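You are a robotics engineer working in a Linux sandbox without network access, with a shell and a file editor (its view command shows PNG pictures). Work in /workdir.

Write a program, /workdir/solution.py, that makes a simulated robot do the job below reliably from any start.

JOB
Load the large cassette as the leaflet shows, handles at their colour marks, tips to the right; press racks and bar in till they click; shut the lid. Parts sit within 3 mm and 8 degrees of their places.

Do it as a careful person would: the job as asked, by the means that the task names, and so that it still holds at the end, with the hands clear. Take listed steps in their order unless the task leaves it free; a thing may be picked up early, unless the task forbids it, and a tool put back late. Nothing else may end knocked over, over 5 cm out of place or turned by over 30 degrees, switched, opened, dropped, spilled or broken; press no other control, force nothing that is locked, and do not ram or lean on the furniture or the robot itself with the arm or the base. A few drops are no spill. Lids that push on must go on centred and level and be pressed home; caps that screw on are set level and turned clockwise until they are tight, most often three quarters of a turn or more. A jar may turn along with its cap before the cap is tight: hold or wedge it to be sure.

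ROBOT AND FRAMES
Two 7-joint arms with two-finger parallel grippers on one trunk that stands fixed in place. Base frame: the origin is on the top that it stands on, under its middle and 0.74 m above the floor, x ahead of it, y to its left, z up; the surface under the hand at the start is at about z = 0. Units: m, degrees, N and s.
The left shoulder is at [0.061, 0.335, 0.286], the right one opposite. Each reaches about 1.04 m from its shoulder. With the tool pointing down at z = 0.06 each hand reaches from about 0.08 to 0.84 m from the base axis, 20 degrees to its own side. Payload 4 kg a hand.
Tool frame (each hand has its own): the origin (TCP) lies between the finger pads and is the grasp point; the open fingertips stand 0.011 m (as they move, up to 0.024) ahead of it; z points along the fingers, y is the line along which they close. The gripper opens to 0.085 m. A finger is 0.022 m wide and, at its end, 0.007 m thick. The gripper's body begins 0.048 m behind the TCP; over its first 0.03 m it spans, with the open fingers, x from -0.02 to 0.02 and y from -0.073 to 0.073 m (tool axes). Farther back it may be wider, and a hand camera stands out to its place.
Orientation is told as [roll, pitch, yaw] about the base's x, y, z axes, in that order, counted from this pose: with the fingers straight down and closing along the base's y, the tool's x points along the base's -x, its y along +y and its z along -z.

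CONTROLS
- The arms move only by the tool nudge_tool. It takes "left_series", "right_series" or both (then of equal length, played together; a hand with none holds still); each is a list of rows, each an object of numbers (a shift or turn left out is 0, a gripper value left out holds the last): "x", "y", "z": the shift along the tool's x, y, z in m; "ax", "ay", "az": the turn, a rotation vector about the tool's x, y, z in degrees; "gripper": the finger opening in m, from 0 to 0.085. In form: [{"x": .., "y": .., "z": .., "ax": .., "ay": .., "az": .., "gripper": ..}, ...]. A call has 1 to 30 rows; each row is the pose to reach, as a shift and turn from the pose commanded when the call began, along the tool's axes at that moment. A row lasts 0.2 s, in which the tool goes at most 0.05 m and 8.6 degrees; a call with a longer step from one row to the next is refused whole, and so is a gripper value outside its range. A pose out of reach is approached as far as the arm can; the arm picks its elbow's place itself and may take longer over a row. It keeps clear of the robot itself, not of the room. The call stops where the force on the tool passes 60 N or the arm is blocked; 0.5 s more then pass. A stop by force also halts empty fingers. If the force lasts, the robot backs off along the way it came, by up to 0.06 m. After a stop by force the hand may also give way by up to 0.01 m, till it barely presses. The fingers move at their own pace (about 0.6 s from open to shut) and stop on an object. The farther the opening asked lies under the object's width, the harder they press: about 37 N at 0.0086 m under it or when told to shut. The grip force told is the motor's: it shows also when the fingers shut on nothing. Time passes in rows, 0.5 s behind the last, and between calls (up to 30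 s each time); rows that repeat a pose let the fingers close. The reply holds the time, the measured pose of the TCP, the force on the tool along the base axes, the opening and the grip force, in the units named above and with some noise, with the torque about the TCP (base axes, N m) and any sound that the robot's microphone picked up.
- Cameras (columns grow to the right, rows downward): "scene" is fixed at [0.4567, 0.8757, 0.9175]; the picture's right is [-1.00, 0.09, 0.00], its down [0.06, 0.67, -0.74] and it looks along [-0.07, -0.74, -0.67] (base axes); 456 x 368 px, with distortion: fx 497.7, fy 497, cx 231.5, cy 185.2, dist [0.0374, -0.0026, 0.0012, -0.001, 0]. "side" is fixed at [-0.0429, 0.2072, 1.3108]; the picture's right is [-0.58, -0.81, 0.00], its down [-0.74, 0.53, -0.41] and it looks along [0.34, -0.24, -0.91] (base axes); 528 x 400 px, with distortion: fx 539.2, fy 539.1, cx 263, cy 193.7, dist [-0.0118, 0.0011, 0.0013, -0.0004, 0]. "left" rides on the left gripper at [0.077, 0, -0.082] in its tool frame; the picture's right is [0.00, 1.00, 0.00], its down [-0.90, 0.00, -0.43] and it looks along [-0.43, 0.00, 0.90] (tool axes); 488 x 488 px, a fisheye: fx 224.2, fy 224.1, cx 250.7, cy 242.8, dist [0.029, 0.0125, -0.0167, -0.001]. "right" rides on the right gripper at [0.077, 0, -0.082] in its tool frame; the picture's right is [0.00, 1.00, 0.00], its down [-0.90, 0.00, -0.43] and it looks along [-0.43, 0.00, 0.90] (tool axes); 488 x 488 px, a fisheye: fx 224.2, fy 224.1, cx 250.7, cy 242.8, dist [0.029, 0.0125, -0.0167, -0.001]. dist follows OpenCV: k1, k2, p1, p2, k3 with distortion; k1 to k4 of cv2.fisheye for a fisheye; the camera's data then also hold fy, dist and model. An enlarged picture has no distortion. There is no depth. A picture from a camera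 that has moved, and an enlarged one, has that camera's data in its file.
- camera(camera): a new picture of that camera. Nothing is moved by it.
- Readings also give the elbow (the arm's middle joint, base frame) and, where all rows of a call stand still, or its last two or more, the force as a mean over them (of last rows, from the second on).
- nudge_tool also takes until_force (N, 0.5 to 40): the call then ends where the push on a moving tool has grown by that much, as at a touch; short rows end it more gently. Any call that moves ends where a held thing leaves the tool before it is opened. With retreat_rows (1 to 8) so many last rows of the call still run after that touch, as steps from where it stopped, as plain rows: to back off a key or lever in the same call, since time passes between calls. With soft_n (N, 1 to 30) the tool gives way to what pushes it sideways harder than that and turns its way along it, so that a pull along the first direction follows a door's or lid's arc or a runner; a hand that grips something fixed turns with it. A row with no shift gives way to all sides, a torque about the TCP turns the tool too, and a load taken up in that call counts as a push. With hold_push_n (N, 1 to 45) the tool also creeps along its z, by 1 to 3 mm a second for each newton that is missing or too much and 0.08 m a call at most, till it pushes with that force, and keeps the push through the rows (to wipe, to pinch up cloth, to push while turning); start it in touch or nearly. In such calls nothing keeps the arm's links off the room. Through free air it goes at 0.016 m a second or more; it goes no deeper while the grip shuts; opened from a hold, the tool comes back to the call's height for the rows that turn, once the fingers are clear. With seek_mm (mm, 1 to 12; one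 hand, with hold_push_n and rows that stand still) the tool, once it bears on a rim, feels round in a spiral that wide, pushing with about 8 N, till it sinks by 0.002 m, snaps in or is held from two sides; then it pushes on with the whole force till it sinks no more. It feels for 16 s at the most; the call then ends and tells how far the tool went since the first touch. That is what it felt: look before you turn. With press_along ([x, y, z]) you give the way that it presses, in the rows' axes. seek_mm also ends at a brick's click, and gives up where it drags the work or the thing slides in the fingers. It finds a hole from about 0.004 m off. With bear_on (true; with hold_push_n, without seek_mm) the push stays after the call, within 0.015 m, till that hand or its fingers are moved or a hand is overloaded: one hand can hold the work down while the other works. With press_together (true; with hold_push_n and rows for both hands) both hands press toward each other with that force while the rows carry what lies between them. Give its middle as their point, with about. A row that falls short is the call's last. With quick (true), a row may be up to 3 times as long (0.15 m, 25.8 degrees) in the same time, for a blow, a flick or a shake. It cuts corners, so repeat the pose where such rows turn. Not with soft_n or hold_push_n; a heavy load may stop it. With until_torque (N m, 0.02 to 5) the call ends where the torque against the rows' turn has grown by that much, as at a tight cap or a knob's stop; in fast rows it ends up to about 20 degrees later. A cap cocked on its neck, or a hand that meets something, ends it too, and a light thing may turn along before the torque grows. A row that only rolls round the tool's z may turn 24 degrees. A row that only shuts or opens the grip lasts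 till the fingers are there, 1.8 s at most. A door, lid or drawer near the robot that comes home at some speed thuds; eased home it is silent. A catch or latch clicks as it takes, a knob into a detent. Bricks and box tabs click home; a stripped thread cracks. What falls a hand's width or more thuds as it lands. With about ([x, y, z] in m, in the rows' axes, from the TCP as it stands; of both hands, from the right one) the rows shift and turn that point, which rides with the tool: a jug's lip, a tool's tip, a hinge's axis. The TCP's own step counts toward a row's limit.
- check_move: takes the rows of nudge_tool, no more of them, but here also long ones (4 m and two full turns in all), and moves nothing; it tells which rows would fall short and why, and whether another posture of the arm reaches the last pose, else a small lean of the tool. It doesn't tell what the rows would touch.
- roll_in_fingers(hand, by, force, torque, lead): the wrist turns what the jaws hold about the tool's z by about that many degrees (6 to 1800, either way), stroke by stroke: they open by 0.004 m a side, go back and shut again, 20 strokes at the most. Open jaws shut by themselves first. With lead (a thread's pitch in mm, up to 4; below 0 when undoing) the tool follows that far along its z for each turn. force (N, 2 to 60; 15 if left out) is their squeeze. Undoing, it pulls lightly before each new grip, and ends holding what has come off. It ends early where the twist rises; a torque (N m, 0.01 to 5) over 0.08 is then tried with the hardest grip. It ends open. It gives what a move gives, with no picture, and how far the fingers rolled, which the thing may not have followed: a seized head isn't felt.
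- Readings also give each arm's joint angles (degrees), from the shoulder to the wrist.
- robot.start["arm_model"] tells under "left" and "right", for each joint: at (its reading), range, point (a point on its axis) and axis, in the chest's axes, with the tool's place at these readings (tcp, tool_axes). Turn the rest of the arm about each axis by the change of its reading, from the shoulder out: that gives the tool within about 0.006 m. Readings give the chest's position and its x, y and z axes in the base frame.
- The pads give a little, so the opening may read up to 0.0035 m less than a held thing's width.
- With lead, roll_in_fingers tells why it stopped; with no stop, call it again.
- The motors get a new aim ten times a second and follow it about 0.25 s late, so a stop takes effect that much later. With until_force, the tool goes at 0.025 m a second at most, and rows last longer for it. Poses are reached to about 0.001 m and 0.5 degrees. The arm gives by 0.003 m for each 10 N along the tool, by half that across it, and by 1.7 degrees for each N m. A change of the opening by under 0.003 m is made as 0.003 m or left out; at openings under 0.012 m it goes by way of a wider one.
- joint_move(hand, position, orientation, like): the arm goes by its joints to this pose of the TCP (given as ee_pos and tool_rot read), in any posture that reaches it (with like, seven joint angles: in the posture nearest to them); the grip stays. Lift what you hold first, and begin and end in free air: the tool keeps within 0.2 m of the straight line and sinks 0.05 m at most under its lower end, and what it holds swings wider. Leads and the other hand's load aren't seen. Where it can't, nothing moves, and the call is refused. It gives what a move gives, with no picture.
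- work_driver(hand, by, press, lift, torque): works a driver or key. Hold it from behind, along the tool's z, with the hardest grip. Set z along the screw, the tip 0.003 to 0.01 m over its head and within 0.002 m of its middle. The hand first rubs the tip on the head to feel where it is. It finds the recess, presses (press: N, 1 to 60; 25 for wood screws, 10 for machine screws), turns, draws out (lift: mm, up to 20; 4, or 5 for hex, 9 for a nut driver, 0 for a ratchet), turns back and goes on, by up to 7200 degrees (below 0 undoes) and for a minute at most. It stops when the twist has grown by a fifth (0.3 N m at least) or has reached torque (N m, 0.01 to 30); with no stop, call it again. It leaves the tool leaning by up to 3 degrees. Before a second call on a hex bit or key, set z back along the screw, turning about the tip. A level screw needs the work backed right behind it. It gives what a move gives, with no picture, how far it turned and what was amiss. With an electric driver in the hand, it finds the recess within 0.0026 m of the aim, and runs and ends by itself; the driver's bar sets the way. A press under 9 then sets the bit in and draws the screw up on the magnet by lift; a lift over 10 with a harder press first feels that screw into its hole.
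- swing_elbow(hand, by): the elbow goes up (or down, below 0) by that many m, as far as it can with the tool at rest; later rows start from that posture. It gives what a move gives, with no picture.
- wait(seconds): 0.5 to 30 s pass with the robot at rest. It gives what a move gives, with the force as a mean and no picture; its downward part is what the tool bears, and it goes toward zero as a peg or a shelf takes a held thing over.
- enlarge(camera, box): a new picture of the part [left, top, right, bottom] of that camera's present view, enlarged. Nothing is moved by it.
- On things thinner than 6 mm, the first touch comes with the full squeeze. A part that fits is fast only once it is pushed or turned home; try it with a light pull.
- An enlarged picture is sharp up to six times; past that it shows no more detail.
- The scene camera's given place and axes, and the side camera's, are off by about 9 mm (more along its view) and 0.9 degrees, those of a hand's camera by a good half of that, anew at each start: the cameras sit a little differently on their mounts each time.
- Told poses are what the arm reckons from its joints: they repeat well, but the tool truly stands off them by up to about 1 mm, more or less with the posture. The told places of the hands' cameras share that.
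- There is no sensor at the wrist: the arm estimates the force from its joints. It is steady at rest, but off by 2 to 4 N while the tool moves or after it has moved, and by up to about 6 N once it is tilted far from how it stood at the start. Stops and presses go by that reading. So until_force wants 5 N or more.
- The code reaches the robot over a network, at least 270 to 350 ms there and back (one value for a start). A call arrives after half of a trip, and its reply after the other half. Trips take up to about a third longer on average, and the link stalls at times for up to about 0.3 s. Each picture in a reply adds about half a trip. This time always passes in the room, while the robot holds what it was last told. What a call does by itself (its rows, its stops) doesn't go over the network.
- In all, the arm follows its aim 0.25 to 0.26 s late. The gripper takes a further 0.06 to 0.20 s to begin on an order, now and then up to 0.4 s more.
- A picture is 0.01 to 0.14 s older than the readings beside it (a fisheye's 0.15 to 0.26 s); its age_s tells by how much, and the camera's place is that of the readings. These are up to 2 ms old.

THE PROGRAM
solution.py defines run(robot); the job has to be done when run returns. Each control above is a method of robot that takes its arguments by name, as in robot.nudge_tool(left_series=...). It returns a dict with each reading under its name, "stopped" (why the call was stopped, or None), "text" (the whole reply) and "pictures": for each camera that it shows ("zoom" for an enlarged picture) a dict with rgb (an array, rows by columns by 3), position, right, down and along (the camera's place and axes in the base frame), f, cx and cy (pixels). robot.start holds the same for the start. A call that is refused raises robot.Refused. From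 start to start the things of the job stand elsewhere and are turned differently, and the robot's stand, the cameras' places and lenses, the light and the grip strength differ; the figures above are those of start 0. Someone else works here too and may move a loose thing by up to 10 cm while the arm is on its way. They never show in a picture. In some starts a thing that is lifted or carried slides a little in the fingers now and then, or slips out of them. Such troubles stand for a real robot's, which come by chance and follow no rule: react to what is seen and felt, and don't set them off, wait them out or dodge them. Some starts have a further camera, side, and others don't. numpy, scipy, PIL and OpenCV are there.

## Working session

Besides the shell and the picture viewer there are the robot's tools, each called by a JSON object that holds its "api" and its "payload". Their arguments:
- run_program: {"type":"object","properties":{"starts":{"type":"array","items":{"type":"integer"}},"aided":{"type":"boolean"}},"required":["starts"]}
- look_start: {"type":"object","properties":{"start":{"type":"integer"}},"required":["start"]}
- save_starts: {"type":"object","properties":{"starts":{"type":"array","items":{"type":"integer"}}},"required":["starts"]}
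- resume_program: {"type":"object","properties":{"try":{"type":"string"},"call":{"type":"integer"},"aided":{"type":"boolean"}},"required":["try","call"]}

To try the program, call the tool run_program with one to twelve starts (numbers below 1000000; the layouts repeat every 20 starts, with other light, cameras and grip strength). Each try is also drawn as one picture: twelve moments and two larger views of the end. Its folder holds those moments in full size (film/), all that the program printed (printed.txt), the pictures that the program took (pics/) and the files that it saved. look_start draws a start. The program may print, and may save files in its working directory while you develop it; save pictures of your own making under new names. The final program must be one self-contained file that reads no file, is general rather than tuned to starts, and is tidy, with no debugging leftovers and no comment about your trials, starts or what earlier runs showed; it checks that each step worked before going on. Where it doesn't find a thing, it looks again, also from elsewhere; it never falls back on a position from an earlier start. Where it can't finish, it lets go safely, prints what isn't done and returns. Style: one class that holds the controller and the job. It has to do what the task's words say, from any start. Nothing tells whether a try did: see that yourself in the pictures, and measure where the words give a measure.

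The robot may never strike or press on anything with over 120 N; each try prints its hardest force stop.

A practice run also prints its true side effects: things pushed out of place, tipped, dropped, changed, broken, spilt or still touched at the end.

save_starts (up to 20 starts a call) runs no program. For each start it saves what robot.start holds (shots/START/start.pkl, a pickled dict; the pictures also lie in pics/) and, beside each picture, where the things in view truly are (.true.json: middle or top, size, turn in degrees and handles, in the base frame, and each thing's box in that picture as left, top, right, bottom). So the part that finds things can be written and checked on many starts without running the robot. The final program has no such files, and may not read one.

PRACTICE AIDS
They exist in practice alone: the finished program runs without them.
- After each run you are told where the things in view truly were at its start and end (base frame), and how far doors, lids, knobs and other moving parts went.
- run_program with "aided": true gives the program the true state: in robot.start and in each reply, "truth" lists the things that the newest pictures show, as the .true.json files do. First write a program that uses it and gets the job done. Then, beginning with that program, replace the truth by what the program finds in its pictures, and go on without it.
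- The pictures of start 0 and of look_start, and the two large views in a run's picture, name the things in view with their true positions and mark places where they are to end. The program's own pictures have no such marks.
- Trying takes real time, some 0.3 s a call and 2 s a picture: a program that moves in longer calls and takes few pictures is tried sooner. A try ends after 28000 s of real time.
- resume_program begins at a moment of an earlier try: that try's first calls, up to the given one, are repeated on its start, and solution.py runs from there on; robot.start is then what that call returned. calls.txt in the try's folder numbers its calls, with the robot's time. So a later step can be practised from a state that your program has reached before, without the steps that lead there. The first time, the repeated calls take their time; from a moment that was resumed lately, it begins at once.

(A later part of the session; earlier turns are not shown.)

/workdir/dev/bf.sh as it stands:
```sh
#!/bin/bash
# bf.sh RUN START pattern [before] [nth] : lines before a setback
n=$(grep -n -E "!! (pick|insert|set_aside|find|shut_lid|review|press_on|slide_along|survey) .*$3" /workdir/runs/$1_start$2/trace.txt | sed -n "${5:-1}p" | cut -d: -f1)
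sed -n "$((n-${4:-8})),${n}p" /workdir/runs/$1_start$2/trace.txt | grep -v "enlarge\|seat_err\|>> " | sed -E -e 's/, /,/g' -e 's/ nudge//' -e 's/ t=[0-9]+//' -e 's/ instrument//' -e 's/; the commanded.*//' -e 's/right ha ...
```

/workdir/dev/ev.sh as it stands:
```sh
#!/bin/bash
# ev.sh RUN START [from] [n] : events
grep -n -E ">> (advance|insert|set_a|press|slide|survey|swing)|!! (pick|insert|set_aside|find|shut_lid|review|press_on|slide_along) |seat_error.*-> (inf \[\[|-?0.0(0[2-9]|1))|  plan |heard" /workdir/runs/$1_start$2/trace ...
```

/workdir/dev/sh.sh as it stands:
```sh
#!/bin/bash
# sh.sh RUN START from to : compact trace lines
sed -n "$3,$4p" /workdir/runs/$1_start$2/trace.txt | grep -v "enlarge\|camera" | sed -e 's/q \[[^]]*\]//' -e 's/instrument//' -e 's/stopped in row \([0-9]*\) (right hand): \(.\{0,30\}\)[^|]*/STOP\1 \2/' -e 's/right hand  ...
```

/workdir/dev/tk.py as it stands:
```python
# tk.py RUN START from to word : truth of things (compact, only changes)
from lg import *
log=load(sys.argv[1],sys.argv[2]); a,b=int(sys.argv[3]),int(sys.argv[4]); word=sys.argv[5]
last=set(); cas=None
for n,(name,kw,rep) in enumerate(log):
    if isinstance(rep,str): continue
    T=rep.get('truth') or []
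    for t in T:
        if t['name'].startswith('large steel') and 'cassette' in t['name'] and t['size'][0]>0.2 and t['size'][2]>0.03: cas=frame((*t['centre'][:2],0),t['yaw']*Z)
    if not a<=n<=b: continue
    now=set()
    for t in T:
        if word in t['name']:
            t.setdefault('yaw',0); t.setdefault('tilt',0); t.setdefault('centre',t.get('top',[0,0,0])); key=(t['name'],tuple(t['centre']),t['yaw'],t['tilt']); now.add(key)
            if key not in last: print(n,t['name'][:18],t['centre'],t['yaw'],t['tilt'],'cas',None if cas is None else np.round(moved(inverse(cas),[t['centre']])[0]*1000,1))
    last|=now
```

{"api": "run_program", "payload": {"starts": [213,215], "aided": true}}

```text
start 213: the program ran to its end; ended at 696 s after 406 calls; force stops 0; side effects: none; picture: runs/027_start213/film.png
truly, at the start (base frame, m): large steel cassette middle [0.361, -0.111, 0.018], turned 13.0 degrees; blue mirror middle [0.368, 0.153, 0.019], turned -64.0 degrees; yellow probe middle [0.424, 0.186, 0.019], turned -64.0 degrees; red scaler middle [0.28, 0.115, 0.019], turned -64.0 degrees; green plugger middle [0.395, 0.172, 0.019], turned -64.0 degrees; purple burnisher middle [0.309, 0.129, 0.019], turned -64.0 degrees; black spatula middle [0.339, 0.14, 0.019], turned -64.0 degrees; notched rack middle [0.364, -0.259, 0.009], turned -84.0 degrees; notched rack middle [0.307, -0.297, 0.009], turned -91.0 degrees; orange holding bar middle [0.222, -0.38, 0.005], turned -64.0 degrees; large cassette lid middle [0.332, 0.013, 0.125], turned to 112.0 degrees (shut 0.0, open 112.0); leaflet middle [0.611, 0.208, 0.133], turned -95.0 degrees; instrument rest middle [0.345, 0.162, 0.01], turned -64.0 degrees; red waste tray middle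 [0.28, 0.36, 0.014], turned -90.0 degrees
truly, at the end (base frame, m): large steel cassette middle [0.364, -0.112, 0.018], turned 14.0 degrees; blue mirror middle [0.356, -0.05, 0.019], turned 14.0 degrees; yellow probe middle [0.358, -0.075, 0.019], turned 14.0 degrees; red scaler middle [0.363, -0.1, 0.019], turned 14.0 degrees; green plugger middle [0.37, -0.123, 0.019], turned 14.0 degrees; purple burnisher middle [0.375, -0.147, 0.019], turned 14.0 degrees; black spatula middle [0.384, -0.172, 0.019], turned 14.0 degrees; notched rack middle [0.4, -0.103, 0.015], turned -166.0 degrees; notched rack middle [0.328, -0.121, 0.015], turned 13.0 degrees; orange holding bar middle [0.364, -0.112, 0.029], turned -166.0 degrees; green trap lid middle [0.29, 0.55, 0.107], turned -90.0 degrees; large cassette lid middle [0.364, -0.114, 0.037], turned to -0.0 degrees (shut 0.0, open 112.0); suction trap middle [0.29, 0.55, 0.049], turned -90.0 degrees; clogged strainer middle [0.26, 0.715, 0.04], turned -90.0 degrees
truly, parts that move: large cassette lid turns from 0 (shut) to 112 (open) degrees: 112 at the start, -0 to 112 on the way, -0 at the end; ultraviolet cabinet door turns from 0 (shut) to 110 (open) degrees: 0 at the start, 0 to 0 on the way, 0 at the end; ultraviolet cabinet power switch turns from 0 (shut) to 50 (open) degrees: -0 at the start, -0 to -0 on the way, -0 at the end
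Setback: the second rack does not go in
The cassette is loaded and shut.
t=696 picks=121111111

start 215: the program ran to its end; ended at 873 s after 538 calls; force stops 1, the hardest at 60 N; side effects: none; picture: runs/027_start215/film.png
truly, at the start (base frame, m): large steel cassette middle [0.342, -0.117, 0.018], turned -77.0 degrees; blue mirror middle [0.313, 0.138, 0.019], turned -73.0 degrees; yellow probe middle [0.373, 0.161, 0.019], turned -73.0 degrees; red scaler middle [0.22, 0.115, 0.019], turned -73.0 degrees; green plugger middle [0.342, 0.152, 0.019], turned -73.0 degrees; purple burnisher middle [0.25, 0.124, 0.019], turned -73.0 degrees; black spatula middle [0.282, 0.13, 0.019], turned -73.0 degrees; notched rack middle [0.423, -0.378, 0.006], turned 94.0 degrees; notched rack middle [0.111, -0.13, 0.006], turned 20.0 degrees; orange holding bar middle [0.256, -0.309, 0.005], turned 82.0 degrees; large cassette lid middle [0.466, -0.088, 0.125], turned to 112.0 degrees (shut 0.0, open 112.0); leaflet middle [0.593, 0.179, 0.133], turned -87.0 degrees; instrument rest middle [0.292, 0.151, 0.01], turned -73.0 degrees; red waste tray middle [0.28, 0.36, 0.014], turned -90.0 degrees; green trap lid middle [0.29, 0.55, 0.107], turned -90.0 degrees; suction trap middle [0.29, 0.55, 0.049], turned -90.0 degrees
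truly, at the end (base frame, m): large steel cassette middle [0.34, -0.118, 0.018], turned -76.0 degrees; blue mirror middle [0.402, -0.109, 0.019], turned -76.0 degrees; yellow probe middle [0.377, -0.11, 0.019], turned -76.0 degrees; red scaler middle [0.352, -0.115, 0.019], turned -76.0 degrees; green plugger middle [0.328, -0.122, 0.019], turned -76.0 degrees; purple burnisher middle [0.304, -0.128, 0.019], turned -76.0 degrees; black spatula middle [0.28, -0.137, 0.019], turned -76.0 degrees; notched rack middle [0.331, -0.082, 0.015], turned 104.0 degrees; notched rack middle [0.348, -0.154, 0.015], turned -76.0 degrees; orange holding bar middle [0.34, -0.118, 0.029], turned 104.0 degrees; green trap lid middle [0.29, 0.55, 0.107], turned -90.0 degrees; large cassette lid middle [0.337, -0.118, 0.037], turned to -0.0 degrees (shut 0.0, open 112.0); suction trap middle [0.29, 0.55, 0.049], turned -90.0 degrees; clogged strainer middle [0.26, 0.715, 0.04], turned -90.0 degrees
truly, parts that move: large cassette lid turns from 0 (shut) to 112 (open) degrees: 112 at the start, -0 to 112 on the way, -0 at the end; ultraviolet cabinet door turns from 0 (shut) to 110 (open) degrees: 0 at the start, 0 to 0 on the way, 0 at the end; ultraviolet cabinet power switch turns from 0 (shut) to 50 (open) degrees: -0 at the start, -0 to -0 on the way, -0 at the end
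Setback: the fingers met something by the first rack
The cassette is loaded and shut.
t=872 picks=432111111
```

```bash
cd /workdir/dev; ./bf.sh 027 213 "does not go in" 16 | cut -c1-200; echo; ./ev.sh 027 215 0 26; grep -n "passed\|force limit\|60 N\|stopped" ../runs/027_start215/trace.txt | grep -v "force on the tool changed" | cut -c1-330
```

```text
#76 [0.3234,-0.2975,0.0917] [-0.1,-10.0,178.6] F [1.0,2.0,-1.2] g 0.0229 q [6,23,1,128,-2,39,-4] 
#79 [0.3162,-0.2981,0.0619] [-0.1,-10.1,178.6] F [1.9,2.0,-0.5] g 0.0229 q [6,28,0,131,-3,32,-4] 
#80 [0.3123,-0.2975,0.0331] [-0.1,-10.1,178.6] F [1.2,0.6,-1.0] g 0.0229 q [6,32,0,132,-3,25,-4] 
#81 [0.3124,-0.2974,0.0333] [0.4,-9.9,178.5] F [2.0,-0.3,-2.5] g 0.012 q [6,32,1,132,-3,25,-4] 
#82 [0.3182,-0.2984,0.0843] [-0.1,-10.0,178.1] F [1.2,2.2,-4.1] g 0.012 q [6,24,1,129,-3,37,-5] 
 check_grasp -> . in tool P(0.0010 0.0001 -0.0243 y-0.0 p-9.8 r-0.2) ov=0.95/1.00
#85 [0.3273,-0.1237,0.0995] [-0.3,-10.2,103.7] F [1.2,0.0,-2.0] g 0.012 q [37,22,11,128,-28,31,-79] 
 check_grasp -> . in tool P(0.0012 0.0001 -0.0244 y-0.0 p-9.6 r-0.1) ov=0.96/1.00
 fit_cassette -> 1.0000 P(0.3617 -0.1106 0.0000 y13.4 p0.0 r0.0) 
#88 [0.3263,-0.1249,0.0583] [0.2,-9.2,103.3] F [-0.6,0.3,-1.9] g 0.012 q [35,29,8,130,-33,23,-74] 
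#89 [0.3273,-0.1209,0.0435] [0.0,-9.4,103.5] F [0.0,-0.5,3.8] g 0.012 q [33,31,4,130,-35,20,-73] 
#90 [0.3275,-0.1208,0.0438] [0.3,-9.4,103.5] F [1.8,0.7,-2.3] g 0.012 q [33,31,5,129,-34,21,-73] stopped in row 2 (right hand): the force on the tool changed by as much as was asked
 !! insert the second rack does not go in

5:>> survey []
46:>> advance [first rack P(.420 -.374 .008 y-176 p1 r-0)]
56: plan c=1 seat=None roll=-23 g=P(-.000 -.024 .014 y135 p90 r135) 
64: !! pick the fingers met something by the first rack
74:>> advance [first rack P(.422 -.377 .006 y-175 p-0 r-90)]
84: plan c=7 seat=None roll=-90 g=P(.000 -.022 .000 y180 p0 r90) 
95:>> set_aside []
106:>> advance [first rack P(.510 -.350 .006 y-45 p0 r-90)]
115: plan c=2 seat=None roll=-18 g=P(-.000 -.021 .018 y90 p80 r180) 
126:>> set_aside []
139:>> advance [first rack P(.405 -.420 .008 y180 p0 r0)]
148: plan c=2 seat -.037 y-90 r0 roll=0 g=P(.000 .000 .022 y180 p0 r180) 
159:>> insert []
188:>> advance [first rack P(.332 -.081 .016 y-166 p-0 r-0)]
201:>> press_on [~]
213:#166 heard: snap | stopped in row 1 (right hand): the force on the tool passed its limit at 60 N (the readings are from after 
223:>> advance [second rack P(.111 -.130 .008 y110 p-0 r-0)]
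232: plan c=18 seat=None roll=-90 g=P(.004 -.024 .000 y-170 p0 r90) 
245:>> set_aside []
258:>> advance [second rack P(.440 -.350 .006 y-60 p0 r-90)]
267: plan c=0 seat=None roll=-18 g=P(-.000 -.021 .018 y90 p80 r180) 
278:>> set_aside []
291:>> advance [second rack P(.475 -.385 .008 y-165 p0 r0)]
300: plan c=1 seat .037 y90 r0 roll=0 g=P(.000 .000 .022 y-0 p0 r180) 
311:>> insert []
325:#259 heard: snap
213:#166 nudge t=274 [0.3323, -0.0812, 0.0479] [0.4, -0.1, -76.6] F [0.7, -1.4, 1.9] g 0.0 q [29, 35, -18, 120, 23, 28, 39] heard: snap | stopped in row 1 (right hand): the force on the tool passed its limit at 60 N (the readings are from after the stop); the commanded pose is now the measured one
```

```bash
cd /workdir/dev; cat sh.sh >/dev/null; sed -n '58,66p;159,216p' ../runs/027_start215/trace.txt | grep -v "enlarge\|camera\|measure black\|>> find" | sed -e 's/ nudge//' -e 's/, /,/g' -e 's/stopped in row \([0-9]*\) (right hand): \(.\{0,30\}\)[^|]*/STOP\1 \2/' | cut -c1-170; python tk.py 027 215 44 60 "notched rack" | cut -c1-100;  python tk.py 027 215 115 170 "notched rack" | cut -c1-100; python tk.py 027 213 84 100 "notched rack" | cut -c1-100
```

```text
#40 t=85 [0.4232,-0.3791,0.1171] [-0.4,-0.1,-177.9] F [-0.3,-2.4,0.9] g 0.0851 q [-3,24,7,118,-5,39,15] 
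#41 t=88 [0.424,-0.3919,0.0901] [-0.1,0.1,94.1] F [0.3,-3.1,2.7] g 0.0851 q [13,29,32,120,-25,37,-51] 
#42 t=90 [0.424,-0.3919,0.09] [-0.1,0.1,94.2] F [0.3,-3.1,2.7] g 0.0179 q [13,29,31,120,-25,37,-51] 
#45 t=93 [0.4232,-0.3924,0.0595] [0.0,0.1,94.2] F [0.5,-1.6,2.5] g 0.0179 q [10,33,28,121,-28,32,-48] 
#46 t=96 [0.4234,-0.3921,0.0361] [-0.1,0.1,94.3] F [-0.2,-1.5,1.8] g 0.0179 q [8,36,25,122,-31,28,-45] STOP10 the force on the tool changed 
  !! pick the fingers met something by the first rack
  !! advance the fingers met something by the first rack
#47 t=98 [0.4238,-0.3918,0.0862] [-0.1,0.1,94.3] F [-0.2,-0.7,0.9] g 0.0179 q [13,30,31,120,-25,37,-50] 
>> insert []
#122 t=216 [0.3321,-0.0805,0.0968] [0.0,-0.5,-166.6] F [0.0,-1.0,1.6] g 0.012 q [20,30,-30,117,24,39,-52] 
   check_grasp  -> . in tool P(-0.0000 -0.0000 -0.0237 y-0.0 p-0.6 r-0.0) ov=0.95/1.00
   fit_cassette  -> 1.0000 P(0.3409 -0.1175 0.0000 y-76.8 p0.0 r0.0) 
#125 t=220 [0.3327,-0.082,0.058] [0.0,-0.4,-166.6] F [0.0,-1.1,0.2] g 0.012 q [22,35,-27,119,29,32,-57] 
#126 t=224 [0.329,-0.0825,0.0414] [0.3,-0.8,-166.7] F [-1.0,-1.0,1.1] g 0.012 q [24,37,-25,120,30,30,-59] 
#127 t=226 [0.3302,-0.0816,0.0403] [0.0,-1.1,-166.7] F [-0.3,-2.6,1.9] g 0.012 q [24,38,-25,120,30,30,-58] STOP2 the force on the tool changed 
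#128 t=226 [0.3303,-0.0817,0.04] [0.0,-1.1,-166.8] F [-0.9,-3.1,6.8] g 0.012 q [24,38,-25,120,30,30,-58] 
#129 t=228 [0.3303,-0.0817,0.04] [0.0,-1.0,-166.9] F [-1.3,-3.9,12.9] g 0.012 q [24,38,-25,120,30,30,-58] 
#130 t=228 [0.3302,-0.0817,0.04] [0.0,-0.8,-166.9] F [-2.2,-4.2,14.2] g 0.012 q [24,37,-25,120,30,30,-58] 
#131 t=230 [0.3302,-0.0816,0.04] [0.0,-0.7,-166.9] F [-2.9,-5.1,21.6] g 0.012 q [24,37,-25,120,30,30,-58] 
#132 t=230 [0.3303,-0.0816,0.04] [0.0,-0.6,-166.9] F [-3.6,-5.8,26.8] g 0.012 q [24,37,-25,120,30,30,-58] 
#133 t=232 [0.3303,-0.0816,0.0399] [0.0,-0.5,-166.9] F [-3.9,-5.2,29.5] g 0.012 q [24,37,-25,120,30,29,-59] 
#134 t=232 [0.3304,-0.0816,0.0399] [0.0,-0.3,-166.9] F [-4.9,-6.3,34.4] g 0.012 q [25,37,-24,120,30,29,-59] 
#135 t=234 [0.3305,-0.0815,0.0399] [0.0,-0.3,-166.9] F [-5.7,-7.0,41.1] g 0.012 q [25,37,-24,120,31,29,-59] 
#136 t=234 [0.3306,-0.0814,0.0399] [0.0,-0.2,-166.9] F [-6.5,-8.1,46.2] g 0.012 q [25,37,-24,120,31,29,-59] 
#137 t=236 [0.3307,-0.0814,0.0398] [0.0,-0.2,-166.9] F [-7.2,-8.7,50.8] g 0.012 q [25,37,-24,120,31,29,-59] 
#138 t=236 [0.3306,-0.0817,0.0398] [0.0,-0.3,-166.8] F [-1.6,-3.5,6.4] g 0.012 q [25,37,-24,120,30,29,-59] 
#139 t=238 [0.3303,-0.0818,0.0398] [-0.1,-0.3,-166.8] F [0.0,-3.6,1.3] g 0.0168 q [25,37,-24,120,30,29,-59] 
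#140 t=240 [0.3303,-0.0818,0.0579] [0.3,-0.6,-166.8] F [-0.8,-2.1,0.2] g 0.0168 q [23,35,-26,119,28,33,-57] 
#141 t=241 [0.3307,-0.081,0.0881] [0.3,-0.6,-166.8] F [0.1,-1.5,1.2] g 0.0168 q [21,32,-30,118,25,38,-54] 
>> review []
#142 t=242 [0.2744,-0.1123,0.1874] [-0.1,0.2,-149.9] F [1.9,-1.4,0.1] g 0.0168 q [7,14,-45,120,12,50,-29] 
#145 t=246 [0.3628,-0.2009,0.2533] [0.0,0.1,-150.0] F [-1.2,-0.7,0.6] g 0.0168 q [-12,10,-40,109,7,64,-1] 
   fit_cassette  -> 0.9973 P(0.3404 -0.1176 0.0000 y-76.6 p0.0 r0.0) 
>> advance [first rack P(0.3322 -0.0813 0.0162 y-166.7 p-0.3 r-0.1)]
#148 t=250 [0.2938,-0.1472,0.1538] [0.0,-0.3,-120.0] F [0.4,-1.4,0.8] g 0.0168 q [-1,18,-47,125,19,44,1] 
   fit_cassette  -> 1.0000 P(0.3405 -0.1177 0.0000 y-76.6 p0.0 r0.0) 
   spot first rack P(0.3324 -0.0814 0.0162 y-166.7 p-0.3 r-0.1) -> [P(0.3281 -0.0828 0.0176 y-166.6 p-0.6 r-179.0)]  
   measure first rack P(0.3292 -0.0824 0.0148 y-166.6 p-0.0 r-180.0) -> True  ov=0.87/1.00
#151 t=254 [0.2409,-0.1145,0.1519] [0.0,0.2,-89.6] F [0.2,-1.7,1.6] g 0.0168 q [4,19,-56,128,23,44,15] 
#152 swing t=256 [0.2413,-0.1146,0.1519] [0.0,0.3,-89.8] F [0.6,-1.3,0.5] g 0.0168 q [9,16,-49,128,18,42,20] right hand out of reach,approached as far as the arm can: row
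   fit_cassette  -> 1.0000 P(0.3407 -0.1176 0.0000 y-76.6 p0.0 r0.0) 
   measure first rack P(0.3303 -0.0820 0.0148 y-166.5 p0.0 r0.0) -> True  ov=0.89/1.00
   seat_error first rack P(0.3303 -0.0820 0.0148 y-166.5 p0.0 r0.0) -> 0.0019 [[1.9,-0.0,-0.0,0.0,-0.0,0.1]] 
>> press_on [~]
#155 t=259 [0.2413,-0.1146,0.1519] [0.0,0.3,-89.8] F [0.6,-1.3,0.6] g 0.0 q [9,16,-49,128,18,42,20] 
#156 t=261 [0.3305,-0.0825,0.0775] [0.1,-0.1,-76.5] F [-0.1,-2.2,1.5] g 0.0 q [15,35,-38,119,35,38,27] 
#157 swing t=263 [0.3301,-0.0824,0.0776] [0.1,-0.1,-76.6] F [1.6,-1.7,1.0] g 0.0 q [27,31,-21,119,20,33,41] right hand out of reach,approached as far as the arm can: row 
#158 t=266 [0.33,-0.0816,0.0504] [0.1,-0.1,-76.6] F [1.2,-2.4,3.3] g 0.0 q [29,34,-19,120,22,29,39] STOP12 the force on the tool changed 
#159 t=267 [0.3301,-0.0816,0.0504] [0.1,-0.1,-76.6] F [0.8,-3.0,7.4] g 0.0 q [29,34,-19,120,22,29,39] 
#160 t=268 [0.3301,-0.0816,0.0503] [0.1,-0.1,-76.6] F [-0.2,-3.7,12.4] g 0.0 q [29,34,-19,120,22,29,39] 
#161 t=269 [0.3302,-0.0815,0.0503] [0.1,-0.1,-76.6] F [-0.9,-4.7,17.3] g 0.0 q [29,34,-19,120,22,29,39] 
#162 t=270 [0.3303,-0.0815,0.0503] [0.1,-0.1,-76.6] F [-1.8,-5.3,22.0] g 0.0 q [29,34,-19,120,22,29,39] 
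#163 t=271 [0.3303,-0.0814,0.0502] [0.2,0.0,-76.6] F [-1.8,-4.8,26.6] g 0.0 q [29,34,-19,120,23,28,39] 
#164 t=272 [0.3304,-0.0814,0.0502] [0.3,0.0,-76.6] F [-2.6,-5.7,31.3] g 0.0 q [29,34,-19,120,23,28,39] 
#165 t=273 [0.3306,-0.0815,0.0501] [0.3,-0.1,-76.6] F [-3.2,-6.4,36.2] g 0.0 q [29,34,-19,120,23,28,39] 
#166 t=274 [0.3323,-0.0812,0.0479] [0.4,-0.1,-76.6] F [0.7,-1.4,1.9] g 0.0 q [29,35,-18,120,23,28,39] heard: snap | STOP1 the force on the tool passed i
#167 t=275 [0.332,-0.0812,0.0479] [0.4,-0.1,-76.6] F [0.7,-1.1,1.3] g 0.0 q [29,35,-18,120,23,28,39] 
#168 t=276 [0.3315,-0.0811,0.0885] [0.5,-0.1,-76.6] F [-2.9,-3.3,-0.3] g 0.0 q [26,30,-22,119,20,35,42] 
>> review []
44 notched rack [0.423, -0.378, 0.006] 94.0 90 cas [272.5  20.2   6. ]
44 notched rack [0.111, -0.13, 0.006] 20.0 90 cas [ -39.3 -228.     6. ]
45 notched rack [0.478, -0.391, 0.006] 95.0 90 cas [297.6  70.9   6. ]
46 notched rack [0.512, -0.399, 0.006] 89.0 90 cas [313.  102.2   6. ]
47 notched rack [0.512, -0.399, 0.006] 93.0 90 cas [313.  102.2   6. ]
115 notched rack [0.405, -0.416, 0.009] 90.0 0 cas [305.5  -5.9   9. ]
115 notched rack [0.111, -0.13, 0.006] 20.0 90 cas [ -39.3 -228.     6. ]
118 notched rack [0.404, -0.417, 0.009] 90.0 0 cas [306.3  -7.1   9. ]
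119 notched rack [0.403, -0.416, 0.061] 90.0 0 cas [305.1  -7.8  61. ]
122 notched rack [0.332, -0.08, 0.074] 103.0 1 cas [-38.3  -1.4  74. ]
123 notched rack [0.333, -0.081, 0.075] 103.0 0 cas [-37.1  -0.7  75. ]
125 notched rack [0.333, -0.082, 0.036] 103.0 0 cas [-36.1  -0.9  36. ]
126 notched rack [0.329, -0.082, 0.019] 103.0 1 cas [-36.8  -3.8  19. ]
127 notched rack [0.33, -0.081, 0.018] 103.0 2 cas [-37.6  -2.6  18. ]
135 notched rack [0.331, -0.081, 0.018] 103.0 2 cas [-37.3  -1.6  18. ]
139 notched rack [0.33, -0.082, 0.018] 103.0 2 cas [-36.6  -2.8  18. ]
166 notched rack [0.333, -0.081, 0.015] 103.0 0 cas [-36.9   0.3  15. ]
84 notched rack [0.397, -0.101, 0.015] -167.0 0 cas [37.1  0.7 15. ]
84 notched rack [0.313, -0.298, 0.06] -92.0 0 cas [ -89.1 -172.4   60. ]
85 notched rack [0.326, -0.118, 0.075] -166.0 1 cas [-35.9   0.1  75. ]
86 notched rack [0.326, -0.119, 0.075] -166.0 1 cas [-36.1  -0.9  75. ]
88 notched rack [0.325, -0.12, 0.034] -167.0 1 cas [-37.3  -1.6  34. ]
89 notched rack [0.326, -0.116, 0.019] -166.0 1 cas [-35.7   1.1  19. ]
90 notched rack [0.326, -0.116, 0.02] -166.0 1 cas [-35.7   1.1  20. ]
91 notched rack [0.326, -0.116, 0.07] -166.0 1 cas [-35.7   1.1  70. ]
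92 notched rack [0.473, -0.245, 0.068] -75.0 1 cas [  78.5 -157.7   68. ]
93 notched rack [0.473, -0.245, 0.069] -75.0 1 cas [  78.5 -157.7   69. ]
95 notched rack [0.475, -0.245, 0.024] -75.0 1 cas [  80.5 -158.2   24. ]
96 notched rack [0.475, -0.245, 0.011] -75.0 1 cas [  80.5 -158.2   11. ]
97 notched rack [0.476, -0.245, 0.009] -75.0 0 cas [  81.5 -158.4    9. ]
```

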